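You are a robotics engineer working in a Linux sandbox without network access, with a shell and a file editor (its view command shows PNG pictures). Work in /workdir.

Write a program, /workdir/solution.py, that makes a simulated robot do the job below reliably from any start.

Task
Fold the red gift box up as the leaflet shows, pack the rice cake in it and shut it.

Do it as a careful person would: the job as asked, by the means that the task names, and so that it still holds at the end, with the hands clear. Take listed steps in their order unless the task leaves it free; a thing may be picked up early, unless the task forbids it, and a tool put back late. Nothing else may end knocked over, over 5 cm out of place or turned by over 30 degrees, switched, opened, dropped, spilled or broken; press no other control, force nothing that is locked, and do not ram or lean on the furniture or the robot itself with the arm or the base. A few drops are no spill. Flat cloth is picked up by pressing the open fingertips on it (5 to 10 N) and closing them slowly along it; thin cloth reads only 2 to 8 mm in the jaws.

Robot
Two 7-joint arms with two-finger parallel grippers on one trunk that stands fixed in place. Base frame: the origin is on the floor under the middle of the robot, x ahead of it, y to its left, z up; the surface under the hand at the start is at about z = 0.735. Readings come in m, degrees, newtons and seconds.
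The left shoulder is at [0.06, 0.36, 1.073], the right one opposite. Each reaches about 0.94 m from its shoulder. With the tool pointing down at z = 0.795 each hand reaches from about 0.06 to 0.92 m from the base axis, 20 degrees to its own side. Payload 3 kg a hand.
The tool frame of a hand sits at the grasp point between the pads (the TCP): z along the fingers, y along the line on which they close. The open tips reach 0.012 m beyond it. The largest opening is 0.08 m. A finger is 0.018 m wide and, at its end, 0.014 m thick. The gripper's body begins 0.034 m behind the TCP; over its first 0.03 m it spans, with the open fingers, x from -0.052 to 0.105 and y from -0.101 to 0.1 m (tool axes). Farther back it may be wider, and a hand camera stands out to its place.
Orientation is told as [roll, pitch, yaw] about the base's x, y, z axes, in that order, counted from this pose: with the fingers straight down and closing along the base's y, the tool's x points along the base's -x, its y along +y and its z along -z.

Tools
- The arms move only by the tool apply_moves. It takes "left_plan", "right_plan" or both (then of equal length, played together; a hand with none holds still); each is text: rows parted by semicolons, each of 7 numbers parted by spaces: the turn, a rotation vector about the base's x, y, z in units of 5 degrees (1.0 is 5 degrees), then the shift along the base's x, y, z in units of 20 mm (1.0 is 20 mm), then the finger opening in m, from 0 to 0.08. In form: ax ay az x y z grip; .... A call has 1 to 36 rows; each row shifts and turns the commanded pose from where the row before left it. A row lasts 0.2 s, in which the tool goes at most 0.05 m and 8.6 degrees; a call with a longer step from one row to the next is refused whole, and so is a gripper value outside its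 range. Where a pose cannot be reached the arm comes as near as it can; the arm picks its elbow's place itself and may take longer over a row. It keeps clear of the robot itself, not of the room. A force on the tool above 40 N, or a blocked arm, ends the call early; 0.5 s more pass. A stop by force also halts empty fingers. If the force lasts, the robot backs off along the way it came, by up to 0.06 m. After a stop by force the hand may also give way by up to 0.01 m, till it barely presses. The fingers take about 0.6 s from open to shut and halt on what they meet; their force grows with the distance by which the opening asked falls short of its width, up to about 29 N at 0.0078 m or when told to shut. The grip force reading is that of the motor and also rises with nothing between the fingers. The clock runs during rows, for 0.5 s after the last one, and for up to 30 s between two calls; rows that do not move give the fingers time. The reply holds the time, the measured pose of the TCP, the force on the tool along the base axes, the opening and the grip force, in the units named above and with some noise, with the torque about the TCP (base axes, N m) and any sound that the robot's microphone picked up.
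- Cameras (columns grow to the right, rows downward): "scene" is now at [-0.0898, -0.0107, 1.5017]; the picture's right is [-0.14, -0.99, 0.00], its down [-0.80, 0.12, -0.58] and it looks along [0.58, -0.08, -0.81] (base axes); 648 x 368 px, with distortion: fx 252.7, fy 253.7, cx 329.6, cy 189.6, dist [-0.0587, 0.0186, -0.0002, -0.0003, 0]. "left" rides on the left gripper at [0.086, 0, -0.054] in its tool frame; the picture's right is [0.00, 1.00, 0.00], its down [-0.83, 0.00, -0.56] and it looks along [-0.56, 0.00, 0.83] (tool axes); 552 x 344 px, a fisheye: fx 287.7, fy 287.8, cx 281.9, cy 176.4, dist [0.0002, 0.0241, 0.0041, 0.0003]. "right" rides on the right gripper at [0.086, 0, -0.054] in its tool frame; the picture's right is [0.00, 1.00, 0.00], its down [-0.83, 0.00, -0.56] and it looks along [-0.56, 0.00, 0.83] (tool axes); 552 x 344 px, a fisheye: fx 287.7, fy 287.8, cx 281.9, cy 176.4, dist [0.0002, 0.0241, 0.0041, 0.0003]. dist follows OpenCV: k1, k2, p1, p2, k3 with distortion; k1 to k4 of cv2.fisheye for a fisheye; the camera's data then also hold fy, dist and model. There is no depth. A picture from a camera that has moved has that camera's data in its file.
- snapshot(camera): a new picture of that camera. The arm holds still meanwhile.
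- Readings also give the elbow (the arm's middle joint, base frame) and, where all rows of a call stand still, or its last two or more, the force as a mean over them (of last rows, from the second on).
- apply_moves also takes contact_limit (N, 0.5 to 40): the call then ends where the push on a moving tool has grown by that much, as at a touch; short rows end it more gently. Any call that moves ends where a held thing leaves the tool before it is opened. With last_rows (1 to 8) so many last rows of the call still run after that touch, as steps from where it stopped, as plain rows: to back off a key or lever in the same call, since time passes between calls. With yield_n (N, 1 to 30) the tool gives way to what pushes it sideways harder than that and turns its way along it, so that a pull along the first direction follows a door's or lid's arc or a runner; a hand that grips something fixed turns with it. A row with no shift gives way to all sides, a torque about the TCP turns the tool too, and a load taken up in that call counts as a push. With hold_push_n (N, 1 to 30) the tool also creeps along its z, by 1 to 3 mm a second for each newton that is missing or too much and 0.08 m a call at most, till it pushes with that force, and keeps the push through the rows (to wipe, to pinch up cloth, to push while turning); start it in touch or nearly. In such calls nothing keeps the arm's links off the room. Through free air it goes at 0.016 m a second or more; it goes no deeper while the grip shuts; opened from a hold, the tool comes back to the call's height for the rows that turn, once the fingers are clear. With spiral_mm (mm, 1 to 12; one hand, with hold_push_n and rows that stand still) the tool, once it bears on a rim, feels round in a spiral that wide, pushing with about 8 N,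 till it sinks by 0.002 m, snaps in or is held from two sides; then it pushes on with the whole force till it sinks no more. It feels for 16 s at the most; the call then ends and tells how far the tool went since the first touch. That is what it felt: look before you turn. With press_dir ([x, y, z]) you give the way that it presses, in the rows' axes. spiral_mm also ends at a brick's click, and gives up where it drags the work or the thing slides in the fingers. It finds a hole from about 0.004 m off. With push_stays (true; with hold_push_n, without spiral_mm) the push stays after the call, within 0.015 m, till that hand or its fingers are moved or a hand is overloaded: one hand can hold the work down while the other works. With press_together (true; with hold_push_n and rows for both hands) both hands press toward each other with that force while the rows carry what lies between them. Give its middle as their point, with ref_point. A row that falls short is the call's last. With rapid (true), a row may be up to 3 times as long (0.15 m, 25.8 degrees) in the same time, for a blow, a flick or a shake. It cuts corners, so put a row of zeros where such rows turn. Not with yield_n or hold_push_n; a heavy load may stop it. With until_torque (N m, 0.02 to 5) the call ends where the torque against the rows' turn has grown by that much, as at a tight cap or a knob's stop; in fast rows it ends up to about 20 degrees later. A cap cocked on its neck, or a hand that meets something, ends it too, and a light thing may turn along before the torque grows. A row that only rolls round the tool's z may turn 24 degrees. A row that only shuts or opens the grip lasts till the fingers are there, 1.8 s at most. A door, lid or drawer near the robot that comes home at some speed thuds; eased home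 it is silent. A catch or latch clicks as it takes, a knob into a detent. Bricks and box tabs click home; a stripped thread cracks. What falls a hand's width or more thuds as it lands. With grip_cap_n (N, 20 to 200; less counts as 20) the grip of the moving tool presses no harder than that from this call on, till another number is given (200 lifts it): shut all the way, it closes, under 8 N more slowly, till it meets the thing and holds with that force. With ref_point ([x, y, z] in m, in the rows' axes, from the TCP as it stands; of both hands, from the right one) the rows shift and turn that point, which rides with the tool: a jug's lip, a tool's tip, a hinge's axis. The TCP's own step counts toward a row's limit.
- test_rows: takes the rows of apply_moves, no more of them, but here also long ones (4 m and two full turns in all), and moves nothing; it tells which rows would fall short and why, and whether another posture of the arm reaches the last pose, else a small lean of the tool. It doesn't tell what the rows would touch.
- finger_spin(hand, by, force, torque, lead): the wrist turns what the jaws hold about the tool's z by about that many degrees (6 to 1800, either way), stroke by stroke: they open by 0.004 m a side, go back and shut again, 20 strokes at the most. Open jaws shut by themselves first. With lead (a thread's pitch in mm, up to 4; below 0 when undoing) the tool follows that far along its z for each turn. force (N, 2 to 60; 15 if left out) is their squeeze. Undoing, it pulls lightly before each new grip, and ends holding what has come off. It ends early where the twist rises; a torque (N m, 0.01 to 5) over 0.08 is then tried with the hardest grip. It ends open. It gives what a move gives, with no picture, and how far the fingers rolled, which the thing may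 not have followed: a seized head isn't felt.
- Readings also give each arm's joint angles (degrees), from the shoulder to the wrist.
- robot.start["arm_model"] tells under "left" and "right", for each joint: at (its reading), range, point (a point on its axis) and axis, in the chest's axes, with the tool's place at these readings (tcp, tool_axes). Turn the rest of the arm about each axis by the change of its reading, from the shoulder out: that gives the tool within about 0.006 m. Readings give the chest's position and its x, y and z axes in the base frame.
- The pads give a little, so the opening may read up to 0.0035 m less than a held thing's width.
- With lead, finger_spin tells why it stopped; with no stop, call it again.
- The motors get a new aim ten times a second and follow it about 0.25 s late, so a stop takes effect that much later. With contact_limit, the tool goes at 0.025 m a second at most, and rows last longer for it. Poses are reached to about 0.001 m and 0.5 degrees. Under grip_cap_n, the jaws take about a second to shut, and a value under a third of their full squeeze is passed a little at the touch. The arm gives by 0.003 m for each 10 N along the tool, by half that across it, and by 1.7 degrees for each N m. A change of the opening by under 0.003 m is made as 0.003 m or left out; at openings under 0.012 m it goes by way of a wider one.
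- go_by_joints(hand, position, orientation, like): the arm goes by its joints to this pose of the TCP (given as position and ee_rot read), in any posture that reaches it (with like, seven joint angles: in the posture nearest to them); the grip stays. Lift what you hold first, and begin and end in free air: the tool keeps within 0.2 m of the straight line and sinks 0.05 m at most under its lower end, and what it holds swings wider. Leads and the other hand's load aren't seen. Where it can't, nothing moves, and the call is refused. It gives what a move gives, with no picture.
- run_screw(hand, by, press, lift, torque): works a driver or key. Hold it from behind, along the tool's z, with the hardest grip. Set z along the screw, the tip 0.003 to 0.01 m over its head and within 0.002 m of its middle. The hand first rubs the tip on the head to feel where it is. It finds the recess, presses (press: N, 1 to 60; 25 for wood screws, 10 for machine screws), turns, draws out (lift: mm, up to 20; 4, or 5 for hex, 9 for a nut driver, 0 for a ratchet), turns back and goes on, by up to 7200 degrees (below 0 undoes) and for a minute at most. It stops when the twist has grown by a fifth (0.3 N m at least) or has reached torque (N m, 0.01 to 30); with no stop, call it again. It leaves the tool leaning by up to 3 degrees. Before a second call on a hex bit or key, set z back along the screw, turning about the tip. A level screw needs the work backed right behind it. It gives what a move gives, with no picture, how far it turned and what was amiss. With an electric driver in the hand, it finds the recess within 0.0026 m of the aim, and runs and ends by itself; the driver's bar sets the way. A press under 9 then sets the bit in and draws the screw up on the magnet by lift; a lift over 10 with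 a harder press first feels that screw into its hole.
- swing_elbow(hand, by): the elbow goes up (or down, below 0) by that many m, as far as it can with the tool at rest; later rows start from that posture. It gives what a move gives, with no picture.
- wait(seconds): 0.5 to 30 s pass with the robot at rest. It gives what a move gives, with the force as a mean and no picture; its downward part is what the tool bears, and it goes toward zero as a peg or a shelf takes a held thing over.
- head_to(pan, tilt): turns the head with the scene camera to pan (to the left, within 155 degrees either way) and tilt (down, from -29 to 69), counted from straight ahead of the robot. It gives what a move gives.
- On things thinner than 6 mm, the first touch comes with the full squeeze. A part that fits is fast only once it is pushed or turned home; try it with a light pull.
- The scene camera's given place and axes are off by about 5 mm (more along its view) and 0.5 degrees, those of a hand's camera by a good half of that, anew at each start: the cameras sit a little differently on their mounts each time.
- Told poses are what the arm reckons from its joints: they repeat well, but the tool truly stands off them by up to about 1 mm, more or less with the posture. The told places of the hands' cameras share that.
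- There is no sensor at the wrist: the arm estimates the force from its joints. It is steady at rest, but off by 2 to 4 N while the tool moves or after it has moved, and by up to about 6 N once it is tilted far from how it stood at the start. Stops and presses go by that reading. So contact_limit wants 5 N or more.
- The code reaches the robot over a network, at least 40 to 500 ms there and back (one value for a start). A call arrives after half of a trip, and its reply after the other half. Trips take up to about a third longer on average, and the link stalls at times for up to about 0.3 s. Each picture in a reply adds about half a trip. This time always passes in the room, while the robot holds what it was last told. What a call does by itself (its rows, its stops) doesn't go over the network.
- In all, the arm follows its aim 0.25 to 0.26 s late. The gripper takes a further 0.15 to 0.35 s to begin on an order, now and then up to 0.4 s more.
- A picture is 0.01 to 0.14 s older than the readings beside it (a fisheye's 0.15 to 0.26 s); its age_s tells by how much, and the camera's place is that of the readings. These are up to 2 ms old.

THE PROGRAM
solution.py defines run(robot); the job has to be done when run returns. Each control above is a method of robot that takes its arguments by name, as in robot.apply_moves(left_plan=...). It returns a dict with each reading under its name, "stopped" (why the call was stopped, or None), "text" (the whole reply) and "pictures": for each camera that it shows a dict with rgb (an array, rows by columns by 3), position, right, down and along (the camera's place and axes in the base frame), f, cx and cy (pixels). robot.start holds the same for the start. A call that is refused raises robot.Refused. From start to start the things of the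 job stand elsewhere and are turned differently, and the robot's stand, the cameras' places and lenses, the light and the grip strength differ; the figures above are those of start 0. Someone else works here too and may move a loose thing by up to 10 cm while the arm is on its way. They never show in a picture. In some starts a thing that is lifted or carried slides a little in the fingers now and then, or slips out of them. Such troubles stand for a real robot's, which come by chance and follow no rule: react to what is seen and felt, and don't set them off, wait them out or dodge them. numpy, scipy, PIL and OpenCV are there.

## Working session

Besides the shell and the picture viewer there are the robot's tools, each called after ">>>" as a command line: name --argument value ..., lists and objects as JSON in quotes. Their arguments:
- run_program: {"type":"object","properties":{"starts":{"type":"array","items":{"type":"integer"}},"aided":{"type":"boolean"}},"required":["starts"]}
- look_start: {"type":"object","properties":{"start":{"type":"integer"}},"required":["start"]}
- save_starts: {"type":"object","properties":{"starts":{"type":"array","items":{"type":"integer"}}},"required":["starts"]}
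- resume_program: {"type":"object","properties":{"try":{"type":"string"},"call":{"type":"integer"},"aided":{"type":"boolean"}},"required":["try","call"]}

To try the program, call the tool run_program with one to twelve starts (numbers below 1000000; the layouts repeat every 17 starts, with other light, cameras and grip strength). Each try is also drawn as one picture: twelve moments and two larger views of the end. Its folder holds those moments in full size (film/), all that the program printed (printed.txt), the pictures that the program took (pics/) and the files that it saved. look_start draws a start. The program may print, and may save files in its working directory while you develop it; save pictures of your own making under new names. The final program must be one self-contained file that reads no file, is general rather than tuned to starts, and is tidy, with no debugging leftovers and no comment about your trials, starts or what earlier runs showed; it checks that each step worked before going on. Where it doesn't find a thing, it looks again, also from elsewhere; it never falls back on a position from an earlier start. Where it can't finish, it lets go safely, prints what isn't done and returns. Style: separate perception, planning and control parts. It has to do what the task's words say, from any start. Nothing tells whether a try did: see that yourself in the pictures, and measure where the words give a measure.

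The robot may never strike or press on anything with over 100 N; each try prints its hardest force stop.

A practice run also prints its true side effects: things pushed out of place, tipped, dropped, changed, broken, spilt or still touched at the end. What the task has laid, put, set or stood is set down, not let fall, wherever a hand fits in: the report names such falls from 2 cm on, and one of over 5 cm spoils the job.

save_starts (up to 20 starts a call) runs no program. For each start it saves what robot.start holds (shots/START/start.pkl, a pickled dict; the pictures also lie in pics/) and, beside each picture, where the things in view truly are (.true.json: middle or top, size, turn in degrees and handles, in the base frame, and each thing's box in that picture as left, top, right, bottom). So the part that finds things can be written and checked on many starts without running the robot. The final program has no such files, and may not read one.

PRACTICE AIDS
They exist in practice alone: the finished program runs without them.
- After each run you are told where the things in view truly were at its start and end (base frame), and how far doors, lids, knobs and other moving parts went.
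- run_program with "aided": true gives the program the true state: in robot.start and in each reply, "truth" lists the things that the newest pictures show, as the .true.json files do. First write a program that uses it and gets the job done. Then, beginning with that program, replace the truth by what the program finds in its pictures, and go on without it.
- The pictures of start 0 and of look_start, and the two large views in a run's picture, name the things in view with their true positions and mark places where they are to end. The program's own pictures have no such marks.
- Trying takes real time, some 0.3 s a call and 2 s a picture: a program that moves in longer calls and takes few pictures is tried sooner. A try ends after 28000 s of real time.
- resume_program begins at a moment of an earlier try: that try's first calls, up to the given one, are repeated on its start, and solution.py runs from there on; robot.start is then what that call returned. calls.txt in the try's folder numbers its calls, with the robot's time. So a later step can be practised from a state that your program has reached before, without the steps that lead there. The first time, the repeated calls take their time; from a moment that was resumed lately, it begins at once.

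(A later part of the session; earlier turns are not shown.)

>>> run_program --starts '[102,103,105,106,107,109,110,112,114,116,117,118]' --aided true

```text
start 102: the program ran to its end; ended at 510 s after 258 calls; force stops 0; side effects: none; picture: runs/046_start102/film.png
truly, at the start (base frame, m): red gift box middle [0.386, -0.191, 0.745], turned -89.0 degrees; rice cake middle [0.488, 0.083, 0.765], turned -3.0 degrees; red gift box inside top [0.39, -0.191, 0.747], turned -89.0 degrees; red gift box right back ear middle [0.462, -0.305, 0.745], turned to 0.0 degrees (shut 90.0, open 0.0); red gift box right lid wing middle [0.538, -0.297, 0.745], turned to 0.0 degrees (shut 90.0, open 0.0); red gift box right wall top middle [0.389, -0.352, 0.745], turned to -0.0 degrees (shut 90.0, open 0.0); red gift box right outer wall middle [0.388, -0.319, 0.745], turned to 0.0 degrees (shut 90.0, open 0.0); red gift box right inner wall middle [0.39, -0.384, 0.745], turned to -0.0 degrees (shut 90.0, open 0.0); red gift box back wall middle [0.462, -0.19, 0.745], turned to -0.0 degrees (shut 90.0, open 0.0); red gift box right front ear middle [0.314, -0.308, 0.745], turned to -0.0 degrees (shut 90.0, open 0.0); red gift box lid middle [0.536, -0.188, 0.745], turned to -0.0 degrees (shut 90.0, open 0.0); red gift box left inner wall middle [0.382, 0.001, 0.745], turned to -0.0 degrees (shut 90.0, open 0.0); red gift box left wall top middle [0.383, -0.031, 0.745], turned to -0.0 degrees (shut 90.0, open 0.0); gift box work board middle [0.571, -0.188, 0.739], turned -89.0 degrees; red gift box left outer wall middle [0.383, -0.063, 0.745], turned to 0.0 degrees (shut 90.0, open 0.0); red gift box left back ear middle [0.458, -0.075, 0.745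], turned to 0.0 degrees (shut 90.0, open 0.0)
truly, at the end (base frame, m): red gift box left wall top middle [0.491, -0.073, 0.805], turned to 83.4 degrees (shut 90.0, open 0.0); red gift box right wall top middle [0.469, -0.262, 0.805], turned to 83.3 degrees (shut 90.0, open 0.0); red gift box left outer wall middle [0.492, -0.069, 0.775], turned to 89.6 degrees (shut 90.0, open 0.0); red gift box right outer wall middle [0.468, -0.265, 0.775], turned to 89.6 degrees (shut 90.0, open 0.0); red gift box left inner wall middle [0.491, -0.076, 0.777], turned to 95.9 degrees (shut 90.0, open 0.0); red gift box right inner wall middle [0.469, -0.258, 0.777], turned to 96.0 degrees (shut 90.0, open 0.0); red gift box lid middle [0.481, -0.167, 0.803], turned to 91.4 degrees (shut 90.0, open 0.0); red gift box front wall middle [0.434, -0.162, 0.775], turned to 89.4 degrees (shut 90.0, open 0.0); gift box work board middle [0.571, -0.188, 0.739], turned -89.0 degrees; gift box leaflet middle [0.751, -0.184, 0.877], turned -89.0 degrees
truly, parts that move: red gift box right back ear turns from 90 (shut) to 0 (open) degrees: 0 at the start, -0.1 to 89.8 on the way, 89.4 at the end; red gift box right lid wing turns from 90 (shut) to 0 (open) degrees: 0 at the start, -0.9 to 110.7 on the way, 89 at the end; red gift box right wall top turns from 90 (shut) to 0 (open) degrees: -0 at the start, -0 to 92.3 on the way, 83.3 at the end; red gift box right outer wall turns from 90 (shut) to 0 (open) degrees: 0 at the start, 0 to 90.4 on the way, 89.6 at the end; red gift box right inner wall turns from 90 (shut) to 0 (open) degrees: -0 at the start, -0.1 to 109.4 on the way, 96 at the end; red gift box back wall turns from 90 (shut) to 0 (open) degrees: -0 at the start, -0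 to 97.4 on the way, 91 at the end; red gift box right front ear turns from 90 (shut) to 0 (open) degrees: -0 at the start, -0 to 89.8 on the way, 89.4 at the end; red gift box lid turns from 90 (shut) to 0 (open) degrees: -0 at the start, -51.4 to 91.4 on the way, 91.4 at the end
Trying to fold the right double wall: it has not worked yet.
Trying to shut the lid: it has not worked yet.
The box is folded, packed and shut.

start 103: the program ran to its end; ended at 372 s after 210 calls; force stops 0; side effects: none; picture: runs/046_start103/film.png
truly, at the start (base frame, m): red gift box middle [0.425, -0.085, 0.745], turned -91.0 degrees; rice cake middle [0.563, 0.227, 0.761], turned 50.0 degrees; red gift box inside top [0.429, -0.085, 0.747], turned -91.0 degrees; red gift box right back ear middle [0.499, -0.201, 0.745], turned to 0.0 degrees (shut 90.0, open 0.0); red gift box right lid wing middle [0.574, -0.195, 0.745], turned to 0.0 degrees (shut 90.0, open 0.0); red gift box right outer wall middle [0.424, -0.213, 0.745], turned to 0.0 degrees (shut 90.0, open 0.0); red gift box right wall top middle [0.424, -0.246, 0.745], turned to -0.0 degrees (shut 90.0, open 0.0); red gift box right inner wall middle [0.423, -0.278, 0.745], turned to -0.0 degrees (shut 90.0, open 0.0); red gift box back wall middle [0.501, -0.086, 0.745], turned to -0.0 degrees (shut 90.0, open 0.0); red gift box lid middle [0.576, -0.086, 0.745], turned to -0.0 degrees (shut 90.0, open 0.0); red gift box right front ear middle [0.35, -0.199, 0.745], turned to -0.0 degrees (shut 90.0, open 0.0); gift box work board middle [0.61, -0.087, 0.739], turned -91.0 degrees; red gift box tuck flap middle [0.646, -0.087, 0.745], turned to -0.0 degrees (shut 90.0, open 0.0); red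 gift box front wall middle [0.35, -0.084, 0.745], turned to 0.0 degrees (shut 90.0, open 0.0); gift box leaflet middle [0.789, -0.089, 0.877], turned -91.0 degrees; red gift box left back ear middle [0.501, 0.029, 0.745], turned to 0.0 degrees (shut 90.0, open 0.0)
truly, at the end (base frame, m): red gift box right wall top middle [0.459, -0.251, 0.805], turned to 82.4 degrees (shut 90.0, open 0.0); red gift box left wall top middle [0.47, -0.061, 0.805], turned to 82.6 degrees (shut 90.0, open 0.0); red gift box right outer wall middle [0.459, -0.254, 0.775], turned to 89.6 degrees (shut 90.0, open 0.0); red gift box left outer wall middle [0.47, -0.057, 0.775], turned to 89.6 degrees (shut 90.0, open 0.0); red gift box right inner wall middle [0.459, -0.247, 0.777], turned to 96.9 degrees (shut 90.0, open 0.0); red gift box left inner wall middle [0.47, -0.064, 0.777], turned to 96.7 degrees (shut 90.0, open 0.0); red gift box lid middle [0.466, -0.156, 0.804], turned to 90.3 degrees (shut 90.0, open 0.0); gift box work board middle [0.611, -0.087, 0.739], turned -91.0 degrees; red gift box tuck flap middle [0.421, -0.153, 0.778], turned to 89.2 degrees (shut 90.0, open 0.0); red gift box front wall middle [0.418, -0.153, 0.775], turned to 89.6 degrees (shut 90.0, open 0.0); gift box leaflet middle [0.789, -0.089, 0.877], turned -91.0 degrees
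truly, parts that move: red gift box right back ear turns from 90 (shut) to 0 (open) degrees: 0 at the start, -0.1 to 89.8 on the way, 89.4 at the end; red gift box right lid wing turns from 90 (shut) to 0 (open) degrees: 0 at the start, -0.5 to 100.1 on the way, 88.9 at the end; red gift box right outer wall turns from 90 (shut) to 0 (open) degrees: 0 at the start, 0 to 90.4 on the way, 89.6 at the end; red gift box right wall top turns from 90 (shut) to 0 (open) degrees: -0 at the start, -0 to 92.2 on the way, 82.4 at the end; red gift box right inner wall turns from 90 (shut) to 0 (open) degrees: -0 at the start, -0 to 110.4 on the way, 96.9 at the end; red gift box back wall turns from 90 (shut) to 0 (open) degrees: -0 at the start, -0 to 97.9 on the way, 89.7 at the end; red gift box lid turns from 90 (shut) to 0 (open) degrees: -0 at the start, -51.4 to 90.4 on the way, 90.3 at the end; red gift box right front ear turns from 90 (shut) to 0 (open) degrees: -0 at the start, -0 to 89.8 on the way, 89.4 at the end
Trying to guide the wings into the box: it has not worked yet.
The box is folded, packed and shut.

start 105: the program ran to its end; ended at 513 s after 237 calls; force stops 0; side effects: none; picture: runs/046_start105/film.png
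truly, at the start (base frame, m): red gift box middle [0.409, -0.23, 0.745], turned -88.0 degrees; rice cake middle [0.55, 0.029, 0.765], turned -34.0 degrees; red gift box inside top [0.413, -0.23, 0.747], turned -88.0 degrees; red gift box right inner wall middle [0.415, -0.423, 0.745], turned to -0.0 degrees (shut 90.0, open 0.0); red gift box right wall top middle [0.414, -0.391, 0.745], turned to -0.0 degrees (shut 90.0, open 0.0); red gift box right back ear middle [0.487, -0.343, 0.745], turned to 0.0 degrees (shut 90.0, open 0.0); red gift box right lid wing middle [0.562, -0.334, 0.745], turned to 0.0 degrees (shut 90.0, open 0.0); red gift box right outer wall middle [0.413, -0.358, 0.745], turned to 0.0 degrees (shut 90.0, open 0.0); red gift box left inner wall middle [0.404, -0.037, 0.745], turned to -0.0 degrees (shut 90.0, open 0.0); red gift box left wall top middle [0.405, -0.069, 0.745], turned to -0.0 degrees (shut 90.0, open 0.0); red gift box right front ear middle [0.338, -0.347, 0.745], turned to -0.0 degrees (shut 90.0, open 0.0); red gift box left outer wall middle [0.405, -0.102, 0.745], turned to 0.0 degrees (shut 90.0, open 0.0); red gift box back wall middle [0.485, -0.228, 0.745], turned to -0.0 degrees (shut 90.0, open 0.0); red gift box left back ear middle [0.48, -0.113, 0.745], turned to 0.0 degrees (shut 90.0, open 0.0); red gift box lid middle [0.56, -0.226, 0.745], turned to -0.0 degrees (shut 90.0, open 0.0); red gift box left front ear middle [0.331, -0.117, 0.745], turned to -0.0 degrees (shut 90.0, open 0.0)
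truly, at the end (base frame, m): red gift box right wall top middle [0.454, -0.293, 0.805], turned to 87.6 degrees (shut 90.0, open 0.0); red gift box left wall top middle [0.455, -0.102, 0.805], turned to 83.7 degrees (shut 90.0, open 0.0); red gift box right outer wall middle [0.454, -0.296, 0.775], turned to 89.5 degrees (shut 90.0, open 0.0); red gift box left outer wall middle [0.455, -0.099, 0.775], turned to 89.5 degrees (shut 90.0, open 0.0); red gift box right lid wing middle [0.457, -0.285, 0.783], turned to 88.9 degrees (shut 90.0, open 0.0); red gift box left lid wing middle [0.458, -0.11, 0.783], turned to 88.9 degrees (shut 90.0, open 0.0); red gift box right inner wall middle [0.454, -0.289, 0.776], turned to 91.7 degrees (shut 90.0, open 0.0); red gift box left inner wall middle [0.455, -0.106, 0.776], turned to 95.6 degrees (shut 90.0, open 0.0); red gift box lid middle [0.456, -0.198, 0.804], turned to 91.1 degrees (shut 90.0, open 0.0); red gift box tuck flap middle [0.411, -0.197, 0.777], turned to 88.3 degrees (shut 90.0, open 0.0); red gift box front wall middle [0.408, -0.197, 0.775], turned to 89.5 degrees (shut 90.0, open 0.0); gift box work board middle [0.595, -0.225, 0.739], turned -88.0 degrees; gift box leaflet middle [0.773, -0.219, 0.877], turned -88.0 degrees
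truly, parts that move: red gift box right inner wall turns from 90 (shut) to 0 (open) degrees: -0 at the start, -0.1 to 110.6 on the way, 91.7 at the end; red gift box right wall top turns from 90 (shut) to 0 (open) degrees: -0 at the start, -0 to 92.1 on the way, 87.6 at the end; red gift box right back ear turns from 90 (shut) to 0 (open) degrees: 0 at the start, -0.2 to 89.8 on the way, 89.4 at the end; red gift box right lid wing turns from 90 (shut) to 0 (open) degrees: 0 at the start, -0.6 to 109.9 on the way, 88.9 at the end; red gift box right outer wall turns from 90 (shut) to 0 (open) degrees: 0 at the start, 0 to 90.3 on the way, 89.5 at the end; red gift box left inner wall turns from 90 (shut) to 0 (open) degrees: -0 at the start, -0 to 107.2 on the way, 95.6 at the end; red gift box left wall top turns from 90 (shut) to 0 (open) degrees: -0 at the start, -0.3 to 98.2 on the way, 83.7 at the end; red gift box right front ear turns from 90 (shut) to 0 (open) degrees: -0 at the start, -0 to 89.8 on the way, 89.4 at the end
Trying to fold the right double wall: it has not worked yet.
Trying to pack the rice cake: it has not worked yet.
The box is folded, packed and shut.

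start 106: the program ran to its end; ended at 375 s after 213 calls; force stops 1, the hardest at 40 N; side effects: none; picture: runs/046_start106/film.png
truly, at the start (base frame, m): red gift box middle [0.376, -0.14, 0.745], turned -86.0 degrees; rice cake middle [0.486, 0.136, 0.765], turned -11.0 degrees; red gift box inside top [0.38, -0.14, 0.747], turned -86.0 degrees; red gift box right back ear middle [0.457, -0.25, 0.745], turned to 0.0 degrees (shut 90.0, open 0.0); red gift box right wall top middle [0.386, -0.301, 0.745], turned to -0.0 degrees (shut 90.0, open 0.0); red gift box right outer wall middle [0.384, -0.268, 0.745], turned to 0.0 degrees (shut 90.0, open 0.0); red gift box right inner wall middle [0.388, -0.333, 0.745], turned to -0.0 degrees (shut 90.0, open 0.0); red gift box right lid wing middle [0.532, -0.239, 0.745], turned to 0.0 degrees (shut 90.0, open 0.0); red gift box left lid wing middle [0.519, -0.023, 0.745], turned to 0.0 degrees (shut 90.0, open 0.0); red gift box right front ear middle [0.308, -0.259, 0.745], turned to -0.0 degrees (shut 90.0, open 0.0); red gift box back wall middle [0.452, -0.135, 0.745], turned to -0.0 degrees (shut 90.0, open 0.0); red gift box left back ear middle [0.443, -0.021, 0.745], turned to 0.0 degrees (shut 90.0, open 0.0); red gift box lid middle [0.526, -0.131, 0.745], turned to -0.0 degrees (shut 90.0, open 0.0); gift box leaflet middle [0.739, -0.118, 0.877], turned -86.0 degrees; red gift box left inner wall middle [0.364, 0.052, 0.745], turned to -0.0 degrees (shut 90.0, open 0.0); red gift box front wall middle [0.3, -0.145, 0.745], turned to 0.0 degrees (shut 90.0, open 0.0)
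truly, at the end (base frame, m): red gift box right wall top middle [0.468, -0.338, 0.805], turned to 80.2 degrees (shut 90.0, open 0.0); red gift box left wall top middle [0.475, -0.147, 0.805], turned to 82.6 degrees (shut 90.0, open 0.0); red gift box right outer wall middle [0.468, -0.341, 0.775], turned to 89.6 degrees (shut 90.0, open 0.0); red gift box left outer wall middle [0.475, -0.144, 0.775], turned to 89.6 degrees (shut 90.0, open 0.0); red gift box right inner wall middle [0.468, -0.334, 0.777], turned to 99.0 degrees (shut 90.0, open 0.0); red gift box left lid wing middle [0.476, -0.155, 0.781], turned to 89.0 degrees (shut 90.0, open 0.0); red gift box left inner wall middle [0.475, -0.151, 0.777], turned to 96.7 degrees (shut 90.0, open 0.0); gift box work board middle [0.561, -0.129, 0.739], turned -86.0 degrees; red gift box lid middle [0.472, -0.243, 0.803], turned to 91.2 degrees (shut 90.0, open 0.0); red gift box front wall middle [0.425, -0.241, 0.775], turned to 89.4 degrees (shut 90.0, open 0.0); gift box leaflet middle [0.742, -0.117, 0.877], turned -86.0 degrees
truly, parts that move: red gift box right back ear turns from 90 (shut) to 0 (open) degrees: 0 at the start, -0.2 to 90.1 on the way, 89.4 at the end; red gift box right wall top turns from 90 (shut) to 0 (open) degrees: -0 at the start, -0 to 91.9 on the way, 80.2 at the end; red gift box right outer wall turns from 90 (shut) to 0 (open) degrees: 0 at the start, 0 to 90.4 on the way, 89.6 at the end; red gift box right inner wall turns from 90 (shut) to 0 (open) degrees: -0 at the start, -0 to 108.7 on the way, 99 at the end; red gift box right lid wing turns from 90 (shut) to 0 (open) degrees: 0 at the start, -1 to 110.9 on the way, 89 at the end; red gift box left lid wing turns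 from 90 (shut) to 0 (open) degrees: 0 at the start, 0 to 110.9 on the way, 89 at the end; red gift box right front ear turns from 90 (shut) to 0 (open) degrees: -0 at the start, -0 to 90 on the way, 89.4 at the end; red gift box back wall turns from 90 (shut) to 0 (open) degrees: -0 at the start, -0 to 97 on the way, 90.9 at the end
The box is folded, packed and shut.

start 107: the program ran to its end; ended at 315 s after 195 calls; force stops 0; side effects: none; picture: runs/046_start107/film.png
truly, at the start (base frame, m): red gift box middle [0.464, -0.135, 0.745], turned -88.0 degrees; rice cake middle [0.605, 0.141, 0.765], turned 11.0 degrees; red gift box inside top [0.468, -0.135, 0.747], turned -88.0 degrees; red gift box right wall top middle [0.471, -0.296, 0.745], turned to -0.0 degrees (shut 90.0, open 0.0); red gift box right outer wall middle [0.469, -0.263, 0.745], turned to 0.0 degrees (shut 90.0, open 0.0); red gift box right inner wall middle [0.472, -0.328, 0.745], turned to -0.0 degrees (shut 90.0, open 0.0); red gift box right back ear middle [0.543, -0.247, 0.745], turned to 0.0 degrees (shut 90.0, open 0.0); red gift box right front ear middle [0.394, -0.253, 0.745], turned to -0.0 degrees (shut 90.0, open 0.0); red gift box right lid wing middle [0.618, -0.237, 0.745], turned to 0.0 degrees (shut 90.0, open 0.0); red gift box left inner wall middle [0.457, 0.058, 0.745], turned to -0.0 degrees (shut 90.0, open 0.0); red gift box back wall middle [0.54, -0.132, 0.745], turned to -0.0 degrees (shut 90.0, open 0.0); red gift box left back ear middle [0.534, -0.017, 0.745], turned to 0.0 degrees (shut 90.0, open 0.0); red gift box left lid wing middle [0.61, -0.021, 0.745], turned to 0.0 degrees (shut 90.0, open 0.0); red gift box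 left wall top middle [0.458, 0.026, 0.745], turned to -0.0 degrees (shut 90.0, open 0.0); red gift box front wall middle [0.389, -0.138, 0.745], turned to 0.0 degrees (shut 90.0, open 0.0); red gift box left outer wall middle [0.459, -0.007, 0.745], turned to 0.0 degrees (shut 90.0, open 0.0)
truly, at the end (base frame, m): red gift box middle [0.47, -0.165, 0.745], turned -90.0 degrees; rice cake middle [0.605, 0.141, 0.765], turned 11.0 degrees; red gift box inside top [0.474, -0.165, 0.747], turned -90.0 degrees; red gift box left lid wing middle [0.541, -0.073, 0.848], turned to 75.5 degrees (shut 90.0, open 0.0); red gift box right lid wing middle [0.552, -0.274, 0.832], turned to 0.0 degrees (shut 90.0, open 0.0); red gift box left wall top middle [0.471, -0.07, 0.805], turned to 85.4 degrees (shut 90.0, open 0.0); red gift box right wall top middle [0.47, -0.26, 0.805], turned to 85.7 degrees (shut 90.0, open 0.0); red gift box left outer wall middle [0.471, -0.066, 0.775], turned to 89.5 degrees (shut 90.0, open 0.0); red gift box left inner wall middle [0.471, -0.074, 0.776], turned to 93.9 degrees (shut 90.0, open 0.0); red gift box tuck flap middle [0.61, -0.166, 0.875], turned to -1.5 degrees (shut 90.0, open 0.0); red gift box right outer wall middle [0.47, -0.263, 0.775], turned to 89.5 degrees (shut 90.0, open 0.0); red gift box right inner wall middle [0.47, -0.256, 0.776], turned to 93.6 degrees (shut 90.0, open 0.0); red gift box lid middle [0.553, -0.166, 0.832], turned to -51.0 degrees (shut 90.0, open 0.0); gift box work board middle [0.649, -0.128, 0.739], turned -88.0 degrees; gift box leaflet middle [0.828, -0.121, 0.877], turned -88.0 degrees; red gift box back wall middle [0.517, -0.165, 0.775], turned to 89.1 degrees (shut 90.0, open 0.0)
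truly, parts that move: red gift box right wall top turns from 90 (shut) to 0 (open) degrees: -0 at the start, -0 to 92.2 on the way, 85.7 at the end; red gift box right outer wall turns from 90 (shut) to 0 (open) degrees: 0 at the start, 0 to 90.4 on the way, 89.5 at the end; red gift box right inner wall turns from 90 (shut) to 0 (open) degrees: -0 at the start, -0.3 to 110.1 on the way, 93.6 at the end; red gift box right back ear turns from 90 (shut) to 0 (open) degrees: 0 at the start, -0.2 to 89.8 on the way, 89.4 at the end; red gift box right front ear turns from 90 (shut) to 0 (open) degrees: -0 at the start, -0 to 89.8 on the way, 89.4 at the end; red gift box right lid wing turns from 90 (shut) to 0 (open) degrees: 0 at the start, -1 to 1 on the way, 0 at the end; red gift box left inner wall turns from 90 (shut) to 0 (open) degrees: -0 at the start, -0 to 107.7 on the way, 93.9 at the end; red gift box back wall turns from 90 (shut) to 0 (open) degrees: -0 at the start, -0 to 97 on the way, 89.1 at the end
Trying to fold the right double wall: it has not worked yet.
Trying to pick the rice cake up: the rice cake is out of sight.
Trying to pick the rice cake up: the rice cake is out of sight.
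Trying to pick the rice cake up: the rice cake is out of sight.
Stopped: could not pick the rice cake up. Not done: packing the rice cake, lid wings and tuck flap, shutting the lid.

start 109: the program ran to its end; ended at 416 s after 231 calls; force stops 0; side effects: none; picture: runs/046_start109/film.png
truly, at the start (base frame, m): red gift box middle [0.617, -0.108, 0.745], turned -43.0 degrees; rice cake middle [0.569, 0.121, 0.765], turned 51.0 degrees; red gift box inside top [0.62, -0.105, 0.747], turned -43.0 degrees; red gift box left lid wing middle [0.641, 0.076, 0.745], turned to 0.0 degrees (shut 90.0, open 0.0); gift box leaflet middle [0.866, 0.158, 0.877], turned -43.0 degrees; red gift box left back ear middle [0.584, 0.025, 0.745], turned to 0.0 degrees (shut 90.0, open 0.0); red gift box tuck flap middle [0.768, 0.054, 0.745], turned to -0.0 degrees (shut 90.0, open 0.0); red gift box right front ear middle [0.65, -0.241, 0.745], turned to -0.0 degrees (shut 90.0, open 0.0); red gift box front wall middle [0.565, -0.163, 0.745], turned to 0.0 degrees (shut 90.0, open 0.0); gift box work board middle [0.744, 0.027, 0.739], turned -43.0 degrees; red gift box lid middle [0.72, 0.002, 0.745], turned to -0.0 degrees (shut 90.0, open 0.0); red gift box left inner wall middle [0.476, 0.024, 0.745], turned to -0.0 degrees (shut 90.0, open 0.0); red gift box left wall top middle [0.5, 0.002, 0.745], turned to -0.0 degrees (shut 90.0, open 0.0); red gift box left outer wall middle [0.524, -0.02, 0.745], turned to 0.0 degrees (shut 90.0, open 0.0); red gift box back wall middle [0.669, -0.052, 0.745], turned to -0.0 degrees (shut 90.0, open 0.0); red gift box right outer wall middle [0.71, -0.195, 0.745], turned to 0.0 degrees (shut 90.0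, open 0.0)
truly, at the end (base frame, m): red gift box left wall top middle [0.55, 0.051, 0.804], turned to 93.8 degrees (shut 90.0, open 0.0); red gift box right wall top middle [0.545, -0.139, 0.804], turned to 93.5 degrees (shut 90.0, open 0.0); red gift box left outer wall middle [0.55, 0.055, 0.775], turned to 89.5 degrees (shut 90.0, open 0.0); red gift box left lid wing middle [0.551, 0.044, 0.781], turned to 88.9 degrees (shut 90.0, open 0.0); red gift box left inner wall middle [0.549, 0.048, 0.775], turned to 85.4 degrees (shut 90.0, open 0.0); red gift box right outer wall middle [0.545, -0.142, 0.775], turned to 89.5 degrees (shut 90.0, open 0.0); red gift box right inner wall middle [0.545, -0.135, 0.775], turned to 85.8 degrees (shut 90.0, open 0.0); red gift box lid middle [0.548, -0.044, 0.802], turned to 91.5 degrees (shut 90.0, open 0.0); red gift box tuck flap middle [0.503, -0.043, 0.774], turned to 88.1 degrees (shut 90.0, open 0.0); red gift box front wall middle [0.5, -0.043, 0.775], turned to 89.4 degrees (shut 90.0, open 0.0); gift box work board middle [0.744, 0.027, 0.739], turned -43.0 degrees; gift box leaflet middle [0.866, 0.157, 0.877], turned -43.0 degrees
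truly, parts that move: red gift box left lid wing turns from 90 (shut) to 0 (open) degrees: 0 at the start, 0 to 121.9 on the way, 88.9 at the end; red gift box left back ear turns from 90 (shut) to 0 (open) degrees: 0 at the start, 0 to 90.5 on the way, 89.4 at the end; red gift box tuck flap turns from 90 (shut) to 0 (open) degrees: -0 at the start, -1.5 to 99.8 on the way, 88.1 at the end; red gift box right front ear turns from 90 (shut) to 0 (open) degrees: -0 at the start, -0 to 90 on the way, 89.4 at the end; red gift box front wall turns from 90 (shut) to 0 (open) degrees: 0 at the start, -0.8 to 89.6 on the way, 89.4 at the end; red gift box lid turns from 90 (shut) to 0 (open) degrees: -0 at the start, -51.6 to 91.5 on the way, 91.5 at the end; red gift box left inner wall turns from 90 (shut) to 0 (open) degrees: -0 at the start, -0 to 110.2 on the way, 85.4 at the end; red gift box left wall top turns from 90 (shut) to 0 (open) degrees: -0 at the start, -0 to 98 on the way, 93.8 at the end
The box is folded, packed and shut.

start 110: the program ran to its end; ended at 446 s after 208 calls; force stops 0; side effects: none; picture: runs/046_start110/film.png
truly, at the start (base frame, m): red gift box middle [0.432, -0.186, 0.745], turned -93.0 degrees; rice cake middle [0.484, 0.213, 0.756], turned 18.0 degrees; red gift box inside top [0.436, -0.186, 0.747], turned -93.0 degrees; red gift box right lid wing middle [0.575, -0.303, 0.745], turned to 0.0 degrees (shut 90.0, open 0.0); red gift box right back ear middle [0.499, -0.305, 0.745], turned to 0.0 degrees (shut 90.0, open 0.0); gift box leaflet middle [0.795, -0.208, 0.877], turned -93.0 degrees; red gift box lid middle [0.582, -0.195, 0.745], turned to -0.0 degrees (shut 90.0, open 0.0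); red gift box tuck flap middle [0.653, -0.199, 0.745], turned to -0.0 degrees (shut 90.0, open 0.0); gift box work board middle [0.617, -0.197, 0.739], turned -93.0 degrees; red gift box back wall middle [0.508, -0.19, 0.745], turned to -0.0 degrees (shut 90.0, open 0.0); red gift box right outer wall middle [0.424, -0.314, 0.745], turned to 0.0 degrees (shut 90.0, open 0.0); red gift box right wall top middle [0.422, -0.346, 0.745], turned to -0.0 degrees (shut 90.0, open 0.0); red gift box right inner wall middle [0.42, -0.378, 0.745], turned to -0.0 degrees (shut 90.0, open 0.0); red gift box left inner wall middle [0.444, 0.007, 0.745], turned to -0.0 degrees (shut 90.0, open 0.0); red gift box left lid wing middle [0.588, -0.087, 0.745], turned to 0.0 degrees (shut 90.0, open 0.0); red gift box right front ear middle [0.351, -0.296, 0.745], turned to -0.0 degrees (shut 90.0, open 0.0)
truly, at the end (base frame, m): red gift box right wall top middle [0.455, -0.294, 0.805], turned to 88.4 degrees (shut 90.0, open 0.0); red gift box left wall top middle [0.457, -0.104, 0.805], turned to 82.9 degrees (shut 90.0, open 0.0); red gift box right outer wall middle [0.455, -0.297, 0.775], turned to 89.5 degrees (shut 90.0, open 0.0); red gift box left outer wall middle [0.457, -0.1, 0.775], turned to 89.6 degrees (shut 90.0, open 0.0); red gift box right inner wall middle [0.455, -0.29, 0.776], turned to 90.9 degrees (shut 90.0, open 0.0); red gift box left lid wing middle [0.459, -0.111, 0.781], turned to 89.0 degrees (shut 90.0, open 0.0); red gift box left inner wall middle [0.457, -0.107, 0.777], turned to 96.3 degrees (shut 90.0, open 0.0); red gift box lid middle [0.456, -0.199, 0.803], turned to 91.5 degrees (shut 90.0, open 0.0); red gift box front wall middle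 [0.409, -0.198, 0.775], turned to 89.5 degrees (shut 90.0, open 0.0); gift box work board middle [0.617, -0.197, 0.739], turned -93.0 degrees; gift box leaflet middle [0.795, -0.208, 0.877], turned -93.0 degrees
truly, parts that move: red gift box right lid wing turns from 90 (shut) to 0 (open) degrees: 0 at the start, -1.6 to 109.8 on the way, 88.9 at the end; red gift box right back ear turns from 90 (shut) to 0 (open) degrees: 0 at the start, 0 to 90 on the way, 89.4 at the end; red gift box lid turns from 90 (shut) to 0 (open) degrees: -0 at the start, -51.4 to 91.5 on the way, 91.5 at the end; red gift box tuck flap turns from 90 (shut) to 0 (open) degrees: -0 at the start, -1.5 to 125.5 on the way, 88.1 at the end; red gift box back wall turns from 90 (shut) to 0 (open) degrees: -0 at the start, -0 to 98.7 on the way, 90.8 at the end; red gift box right outer wall turns from 90 (shut) to 0 (open) degrees: 0 at the start, 0 to 90.4 on the way, 89.5 at the end; red gift box right wall top turns from 90 (shut) to 0 (open) degrees: -0 at the start, -0 to 92.4 on the way, 88.4 at the end; red gift box right inner wall turns from 90 (shut) to 0 (open) degrees: -0 at the start, -0 to 108.7 on the way, 90.9 at the end
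The box is folded, packed and shut.

start 112: the program ran to its end; ended at 418 s after 230 calls; force stops 0; side effects: none; picture: runs/046_start112/film.png
truly, at the start (base frame, m): red gift box middle [0.385, -0.126, 0.745], turned -89.0 degrees; rice cake middle [0.511, 0.109, 0.765], turned -166.0 degrees; red gift box inside top [0.389, -0.126, 0.747], turned -89.0 degrees; gift box leaflet middle [0.748, -0.117, 0.877], turned -89.0 degrees; red gift box right lid wing middle [0.538, -0.231, 0.745], turned to 0.0 degrees (shut 90.0, open 0.0); red gift box left lid wing middle [0.532, -0.014, 0.745], turned to 0.0 degrees (shut 90.0, open 0.0); red gift box right back ear middle [0.462, -0.239, 0.745], turned to 0.0 degrees (shut 90.0, open 0.0); red gift box right inner wall middle [0.39, -0.319, 0.745], turned to -0.0 degrees (shut 90.0, open 0.0); red gift box right wall top middle [0.389, -0.287, 0.745], turned to -0.0 degrees (shut 90.0, open 0.0); red gift box right outer wall middle [0.388, -0.254, 0.745], turned to 0.0 degrees (shut 90.0, open 0.0); red gift box tuck flap middle [0.606, -0.121, 0.745], turned to -0.0 degrees (shut 90.0, open 0.0); red gift box left back ear middle [0.456, -0.009, 0.745], turned to 0.0 degrees (shut 90.0, open 0.0); red gift box lid middle [0.535, -0.122, 0.745], turned to -0.0 degrees (shut 90.0, open 0.0); red gift box back wall middle [0.461, -0.124, 0.745], turned to -0.0 degrees (shut 90.0, open 0.0); gift box work board middle [0.57, -0.122, 0.739], turned -89.0 degrees; red gift box right front ear middle [0.313, -0.243, 0.745], turned to -0.0 degrees (shut 90.0, open 0.0)
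truly, at the end (base frame, m): red gift box right wall top middle [0.461, -0.248, 0.804], turned to 89.8 degrees (shut 90.0, open 0.0); red gift box left wall top middle [0.466, -0.058, 0.805], turned to 85.3 degrees (shut 90.0, open 0.0); red gift box right outer wall middle [0.461, -0.252, 0.775], turned to 89.5 degrees (shut 90.0, open 0.0); red gift box right lid wing middle [0.464, -0.241, 0.782], turned to 88.9 degrees (shut 90.0, open 0.0); red gift box left outer wall middle [0.466, -0.055, 0.775], turned to 89.5 degrees (shut 90.0, open 0.0); red gift box left inner wall middle [0.466, -0.062, 0.776], turned to 94.0 degrees (shut 90.0, open 0.0); red gift box lid middle [0.465, -0.153, 0.804], turned to 90.9 degrees (shut 90.0, open 0.0); red gift box tuck flap middle [0.42, -0.152, 0.777], turned to 88.5 degrees (shut 90.0, open 0.0); red gift box front wall middle [0.417, -0.152, 0.775], turned to 89.5 degrees (shut 90.0, open 0.0); gift box work board middle [0.57, -0.122, 0.739], turned -89.0 degrees; gift box leaflet middle [0.749, -0.117, 0.877], turned -89.0 degrees
truly, parts that move: red gift box right lid wing turns from 90 (shut) to 0 (open) degrees: 0 at the start, -0.6 to 109.6 on the way, 88.9 at the end; red gift box left lid wing turns from 90 (shut) to 0 (open) degrees: 0 at the start, 0 to 114.6 on the way, 88.9 at the end; red gift box right back ear turns from 90 (shut) to 0 (open) degrees: 0 at the start, -0.1 to 89.8 on the way, 89.4 at the end; red gift box right inner wall turns from 90 (shut) to 0 (open) degrees: -0 at the start, -0 to 110.3 on the way, 89.5 at the end; red gift box right wall top turns from 90 (shut) to 0 (open) degrees: -0 at the start, -0 to 92.8 on the way, 89.8 at the end; red gift box right outer wall turns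 from 90 (shut) to 0 (open) degrees: 0 at the start, 0 to 90.3 on the way, 89.5 at the end; red gift box tuck flap turns from 90 (shut) to 0 (open) degrees: -0 at the start, -1.5 to 130.4 on the way, 88.5 at the end; red gift box left back ear turns from 90 (shut) to 0 (open) degrees: 0 at the start, 0 to 92.5 on the way, 89.4 at the end
The box is folded, packed and shut.

start 114: the program ran to its end; ended at 387 s after 208 calls; force stops 0; side effects: none; picture: runs/046_start114/film.png
truly, at the start (base frame, m): red gift box middle [0.437, -0.17, 0.745], turned -88.0 degrees; rice cake middle [0.479, 0.181, 0.756], turned -2.0 degrees; red gift box inside top [0.441, -0.17, 0.747], turned -88.0 degrees; red gift box right back ear middle [0.515, -0.282, 0.745], turned to 0.0 degrees (shut 90.0, open 0.0); red gift box right inner wall middle [0.443, -0.363, 0.745], turned to -0.0 degrees (shut 90.0, open 0.0); red gift box right wall top middle [0.442, -0.331, 0.745], turned to -0.0 degrees (shut 90.0, open 0.0); red gift box right outer wall middle [0.441, -0.298, 0.745], turned to 0.0 degrees (shut 90.0, open 0.0); red gift box right lid wing middle [0.59, -0.273, 0.745], turned to 0.0 degrees (shut 90.0, open 0.0); red gift box left inner wall middle [0.43, 0.023, 0.745], turned to -0.0 degrees (shut 90.0, open 0.0); red gift box right front ear middle [0.366, -0.287, 0.745], turned to -0.0 degrees (shut 90.0, open 0.0); red gift box left wall top middle [0.431, -0.009, 0.745], turned to -0.0 degrees (shut 90.0, open 0.0); red gift box back wall middle [0.513, -0.167, 0.745], turned to -0.0 degrees (shut 90.0, open 0.0); red gift box left outer wall middle [0.432, -0.042, 0.745], turned to 0.0 degrees (shut 90.0, open 0.0); red gift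 box left back ear middle [0.507, -0.052, 0.745], turned to 0.0 degrees (shut 90.0, open 0.0); red gift box lid middle [0.587, -0.165, 0.745], turned to -0.0 degrees (shut 90.0, open 0.0); gift box work board middle [0.622, -0.164, 0.739], turned -88.0 degrees
truly, at the end (base frame, m): red gift box right wall top middle [0.469, -0.302, 0.805], turned to 87.8 degrees (shut 90.0, open 0.0); red gift box left wall top middle [0.473, -0.112, 0.805], turned to 88.7 degrees (shut 90.0, open 0.0); red gift box right outer wall middle [0.469, -0.305, 0.775], turned to 89.5 degrees (shut 90.0, open 0.0); red gift box left outer wall middle [0.473, -0.108, 0.775], turned to 89.5 degrees (shut 90.0, open 0.0); red gift box right lid wing middle [0.472, -0.294, 0.783], turned to 88.9 degrees (shut 90.0, open 0.0); red gift box left lid wing middle [0.475, -0.119, 0.783], turned to 88.9 degrees (shut 90.0, open 0.0); red gift box right inner wall middle [0.469, -0.298, 0.776], turned to 91.5 degrees (shut 90.0, open 0.0); red gift box lid middle [0.473, -0.207, 0.804], turned to 90.7 degrees (shut 90.0, open 0.0); red gift box tuck flap middle [0.428, -0.206, 0.777], turned to 88.7 degrees (shut 90.0, open 0.0); red gift box front wall middle [0.424, -0.206, 0.775], turned to 89.5 degrees (shut 90.0, open 0.0); gift box work board middle [0.622, -0.164, 0.739], turned -88.0 degrees; gift box leaflet middle [0.801, -0.158, 0.877], turned -88.0 degrees
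truly, parts that move: red gift box right back ear turns from 90 (shut) to 0 (open) degrees: 0 at the start, -0.2 to 90 on the way, 89.4 at the end; red gift box right inner wall turns from 90 (shut) to 0 (open) degrees: -0 at the start, -0 to 107.8 on the way, 91.5 at the end; red gift box right wall top turns from 90 (shut) to 0 (open) degrees: -0 at the start, -0 to 92.5 on the way, 87.8 at the end; red gift box right outer wall turns from 90 (shut) to 0 (open) degrees: 0 at the start, 0 to 90.4 on the way, 89.5 at the end; red gift box right lid wing turns from 90 (shut) to 0 (open) degrees: 0 at the start, -0.5 to 110.8 on the way, 88.9 at the end; red gift box left inner wall turns from 90 (shut) to 0 (open) degrees: -0 at the start, -0 to 109.2 on the way, 90.6 at the end; red gift box right front ear turns from 90 (shut) to 0 (open) degrees: -0 at the start, -0 to 90 on the way, 89.4 at the end; red gift box left wall top turns from 90 (shut) to 0 (open) degrees: -0 at the start, -0.3 to 98.5 on the way, 88.7 at the end
The box is folded, packed and shut.

start 116: the program ran to its end; ended at 543 s after 265 calls; force stops 0; side effects: gift roll broken; picture: runs/046_start116/film.png
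truly, at the start (base frame, m): red gift box middle [0.383, -0.075, 0.745], turned -89.0 degrees; rice cake middle [0.549, 0.181, 0.765], turned -161.0 degrees; red gift box inside top [0.387, -0.075, 0.747], turned -89.0 degrees; gift box leaflet middle [0.746, -0.071, 0.877], turned -89.0 degrees; red gift box right lid wing middle [0.534, -0.181, 0.745], turned to 0.0 degrees (shut 90.0, open 0.0); red gift box tuck flap middle [0.604, -0.073, 0.745], turned to -0.0 degrees (shut 90.0, open 0.0); red gift box right back ear middle [0.458, -0.189, 0.745], turned to 0.0 degrees (shut 90.0, open 0.0); gift box work board middle [0.568, -0.073, 0.739], turned -89.0 degrees; red gift box lid middle [0.533, -0.073, 0.745], turned to -0.0 degrees (shut 90.0, open 0.0); red gift box left lid wing middle [0.532, 0.035, 0.745], turned to 0.0 degrees (shut 90.0, open 0.0); red gift box back wall middle [0.459, -0.074, 0.745], turned to -0.0 degrees (shut 90.0, open 0.0); red gift box left back ear middle [0.456, 0.041, 0.745], turned to 0.0 degrees (shut 90.0, open 0.0); red gift box right outer wall middle [0.384, -0.203, 0.745], turned to 0.0 degrees (shut 90.0, open 0.0); red gift box right wall top middle [0.384, -0.236, 0.745], turned to -0.0 degrees (shut 90.0, open 0.0); red gift box left inner wall middle [0.381, 0.118, 0.745], turned to -0.0 degrees (shut 90.0, open 0.0); red gift box right inner wall middle [0.384, -0.268, 0.745], turned to -0.0 degrees (shut 90.0, open 0.0)
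truly, at the end (base frame, m): red gift box right wall top middle [0.421, -0.238, 0.805], turned to 87.5 degrees (shut 90.0, open 0.0); red gift box left wall top middle [0.443, -0.049, 0.805], turned to 86.8 degrees (shut 90.0, open 0.0); red gift box right outer wall middle [0.421, -0.241, 0.775], turned to 89.5 degrees (shut 90.0, open 0.0); red gift box left outer wall middle [0.443, -0.046, 0.775], turned to 89.5 degrees (shut 90.0, open 0.0); red gift box right inner wall middle [0.422, -0.234, 0.776], turned to 91.8 degrees (shut 90.0, open 0.0); red gift box left inner wall middle [0.443, -0.053, 0.776], turned to 92.5 degrees (shut 90.0, open 0.0); red gift box lid middle [0.433, -0.144, 0.803], turned to 91.4 degrees (shut 90.0, open 0.0); red gift box front wall middle [0.386, -0.138, 0.775], turned to 89.4 degrees (shut 90.0, open 0.0); gift box work board middle [0.568, -0.073, 0.739], turned -89.0 degrees; gift box leaflet middle [0.747, -0.071, 0.877], turned -89.0 degrees
truly, parts that move: red gift box right lid wing turns from 90 (shut) to 0 (open) degrees: 0 at the start, -1 to 108.9 on the way, 88.9 at the end; red gift box tuck flap turns from 90 (shut) to 0 (open) degrees: -0 at the start, -1.5 to 114.3 on the way, 88.1 at the end; red gift box right back ear turns from 90 (shut) to 0 (open) degrees: 0 at the start, -0.1 to 89.9 on the way, 89.4 at the end; red gift box lid turns from 90 (shut) to 0 (open) degrees: -0 at the start, -51.6 to 91.5 on the way, 91.4 at the end; red gift box left lid wing turns from 90 (shut) to 0 (open) degrees: 0 at the start, 0 to 112.4 on the way, 88.9 at the end; red gift box back wall turns from 90 (shut) to 0 (open) degrees: -0 at the start, -0 to 97.3 on the way, 90.7 at the end; red gift box left back ear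 turns from 90 (shut) to 0 (open) degrees: 0 at the start, 0 to 92.8 on the way, 89.4 at the end; red gift box right outer wall turns from 90 (shut) to 0 (open) degrees: 0 at the start, 0 to 90.4 on the way, 89.5 at the end
Trying to pick the rice cake up: it has not worked yet.
Trying to pick the rice cake up: it has not worked yet.
Trying to pack the rice cake: it has not worked yet.
The box is folded, packed and shut.

start 117: the program ran to its end; ended at 433 s after 212 calls; force stops 1, the hardest at 41 N; side effects: none; picture: runs/046_start117/film.png
truly, at the start (base frame, m): red gift box middle [0.364, -0.133, 0.745], turned -88.0 degrees; rice cake middle [0.507, 0.112, 0.765], turned 130.0 degrees; red gift box inside top [0.368, -0.133, 0.747], turned -88.0 degrees; red gift box right lid wing middle [0.517, -0.236, 0.745], turned to 0.0 degrees (shut 90.0, open 0.0); red gift box right back ear middle [0.442, -0.245, 0.745], turned to 0.0 degrees (shut 90.0, open 0.0); gift box leaflet middle [0.727, -0.122, 0.877], turned -88.0 degrees; red gift box left lid wing middle [0.51, -0.02, 0.745], turned to 0.0 degrees (shut 90.0, open 0.0); red gift box right inner wall middle [0.37, -0.325, 0.745], turned to -0.0 degrees (shut 90.0, open 0.0); red gift box right wall top middle [0.369, -0.294, 0.745], turned to -0.0 degrees (shut 90.0, open 0.0); red gift box right outer wall middle [0.368, -0.261, 0.745], turned to 0.0 degrees (shut 90.0, open 0.0); red gift box lid middle [0.514, -0.128, 0.745], turned to -0.0 degrees (shut 90.0, open 0.0); red gift box tuck flap middle [0.585, -0.126, 0.745], turned to -0.0 degrees (shut 90.0, open 0.0); red gift box left back ear middle [0.434, -0.015, 0.745], turned to 0.0 degrees (shut 90.0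, open 0.0); gift box work board middle [0.548, -0.127, 0.739], turned -88.0 degrees; red gift box back wall middle [0.44, -0.13, 0.745], turned to -0.0 degrees (shut 90.0, open 0.0); red gift box left inner wall middle [0.358, 0.06, 0.745], turned to -0.0 degrees (shut 90.0, open 0.0)
truly, at the end (base frame, m): red gift box right wall top middle [0.436, -0.312, 0.805], turned to 88.5 degrees (shut 90.0, open 0.0); red gift box left wall top middle [0.443, -0.121, 0.805], turned to 83.2 degrees (shut 90.0, open 0.0); red gift box right outer wall middle [0.436, -0.315, 0.775], turned to 89.5 degrees (shut 90.0, open 0.0); red gift box left outer wall middle [0.443, -0.118, 0.775], turned to 89.6 degrees (shut 90.0, open 0.0); red gift box right lid wing middle [0.439, -0.304, 0.783], turned to 88.9 degrees (shut 90.0, open 0.0); red gift box left inner wall middle [0.443, -0.125, 0.777], turned to 96.0 degrees (shut 90.0, open 0.0); red gift box right inner wall middle [0.437, -0.308, 0.776], turned to 90.8 degrees (shut 90.0, open 0.0); gift box work board middle [0.549, -0.127, 0.739], turned -88.0 degrees; red gift box lid middle [0.442, -0.216, 0.804], turned to 90.9 degrees (shut 90.0, open 0.0); red gift box tuck flap middle [0.397, -0.215, 0.777], turned to 88.6 degrees (shut 90.0, open 0.0); red gift box front wall middle [0.393, -0.215, 0.775], turned to 89.5 degrees (shut 90.0, open 0.0); gift box leaflet middle [0.728, -0.122, 0.877], turned -88.0 degrees
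truly, parts that move: red gift box right lid wing turns from 90 (shut) to 0 (open) degrees: 0 at the start, -0.9 to 109.3 on the way, 88.9 at the end; red gift box right back ear turns from 90 (shut) to 0 (open) degrees: 0 at the start, -0.1 to 89.9 on the way, 89.4 at the end; red gift box left lid wing turns from 90 (shut) to 0 (open) degrees: 0 at the start, 0 to 113.9 on the way, 88.9 at the end; red gift box right inner wall turns from 90 (shut) to 0 (open) degrees: -0 at the start, -0 to 110.3 on the way, 90.8 at the end; red gift box right wall top turns from 90 (shut) to 0 (open) degrees: -0 at the start, -0 to 92.5 on the way, 88.5 at the end; red gift box right outer wall turns from 90 (shut) to 0 (open) degrees: 0 at the start, 0 to 90.4 on the way, 89.5 at the end; red gift box lid turns from 90 (shut) to 0 (open) degrees: -0 at the start, -51.2 to 91 on the way, 90.9 at the end; red gift box tuck flap turns from 90 (shut) to 0 (open) degrees: -0 at the start, -1.5 to 124.2 on the way, 88.6 at the end
Trying to ease the back crease: a hand fell short.
The box is folded, packed and shut.

start 118: the program ran to its end; ended at 399 s after 207 calls; force stops 0; side effects: none; picture: runs/046_start118/film.png
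truly, at the start (base frame, m): red gift box middle [0.476, -0.072, 0.745], turned -87.0 degrees; rice cake middle [0.621, 0.243, 0.761], turned -33.0 degrees; red gift box inside top [0.48, -0.072, 0.747], turned -87.0 degrees; red gift box right outer wall middle [0.482, -0.2, 0.745], turned to -0.0 degrees (shut 90.0, open 0.0); red gift box right wall top middle [0.484, -0.232, 0.745], turned to -0.0 degrees (shut 90.0, open 0.0); red gift box right inner wall middle [0.485, -0.264, 0.745], turned to -0.0 degrees (shut 90.0, open 0.0); red gift box right back ear middle [0.556, -0.183, 0.745], turned to 0.0 degrees (shut 90.0, open 0.0); red gift box right front ear middle [0.407, -0.19, 0.745], turned to -0.0 degrees (shut 90.0, open 0.0); red gift box right lid wing middle [0.631, -0.173, 0.745], turned to 0.0 degrees (shut 90.0, open 0.0); red gift box back wall middle [0.552, -0.068, 0.745], turned to -0.0 degrees (shut 90.0, open 0.0); red gift box front wall middle [0.4, -0.075, 0.745], turned to 0.0 degrees (shut 90.0, open 0.0); red gift box lid middle [0.626, -0.065, 0.745], turned to -0.0 degrees (shut 90.0, open 0.0); gift box work board middle [0.661, -0.063, 0.739], turned -87.0 degrees; red gift box tuck flap middle [0.697, -0.061, 0.745], turned to -0.0 degrees (shut 90.0, open 0.0); red gift box left back ear middle [0.545, 0.047, 0.745], turned to 0.0 degrees (shut 90.0, open 0.0); red gift box left outer wall middle [0.47, 0.056, 0.745], turned to -0.0 degrees (shut 90.0, open 0.0)
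truly, at the end (base frame, m): red gift box left wall top middle [0.443, -0.074, 0.805], turned to 85.0 degrees (shut 90.0, open 0.0); red gift box right wall top middle [0.47, -0.262, 0.805], turned to 83.4 degrees (shut 90.0, open 0.0); red gift box left outer wall middle [0.443, -0.07, 0.775], turned to 89.5 degrees (shut 90.0, open 0.0); red gift box right outer wall middle [0.47, -0.265, 0.775], turned to 89.5 degrees (shut 90.0, open 0.0); red gift box left inner wall middle [0.444, -0.077, 0.776], turned to 94.3 degrees (shut 90.0, open 0.0); red gift box right inner wall middle [0.469, -0.258, 0.777], turned to 95.9 degrees (shut 90.0, open 0.0); red gift box lid middle [0.458, -0.168, 0.804], turned to 91.1 degrees (shut 90.0, open 0.0); red gift box tuck flap middle [0.414, -0.174, 0.777], turned to 88.3 degrees (shut 90.0, open 0.0); red gift box front wall middle [0.41, -0.174, 0.775], turned to 89.5 degrees (shut 90.0, open 0.0); gift box work board middle [0.661, -0.063, 0.739], turned -87.0 degrees; gift box leaflet middle [0.84, -0.055, 0.877], turned -87.0 degrees
truly, parts that move: red gift box right outer wall turns from 90 (shut) to 0 (open) degrees: -0 at the start, -0 to 90.4 on the way, 89.5 at the end; red gift box right wall top turns from 90 (shut) to 0 (open) degrees: -0 at the start, -0 to 92.4 on the way, 83.4 at the end; red gift box right inner wall turns from 90 (shut) to 0 (open) degrees: -0 at the start, -0 to 109.3 on the way, 95.9 at the end; red gift box right back ear turns from 90 (shut) to 0 (open) degrees: 0 at the start, -0.1 to 89.8 on the way, 89.4 at the end; red gift box right front ear turns from 90 (shut) to 0 (open) degrees: -0 at the start, -0 to 89.8 on the way, 89.4 at the end; red gift box right lid wing turns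 from 90 (shut) to 0 (open) degrees: 0 at the start, -0.7 to 107.8 on the way, 88.9 at the end; red gift box back wall turns from 90 (shut) to 0 (open) degrees: -0 at the start, -0 to 91.3 on the way, 89.9 at the end; red gift box front wall turns from 90 (shut) to 0 (open) degrees: 0 at the start, -0.8 to 89.5 on the way, 89.5 at the end
The box is folded, packed and shut.
```

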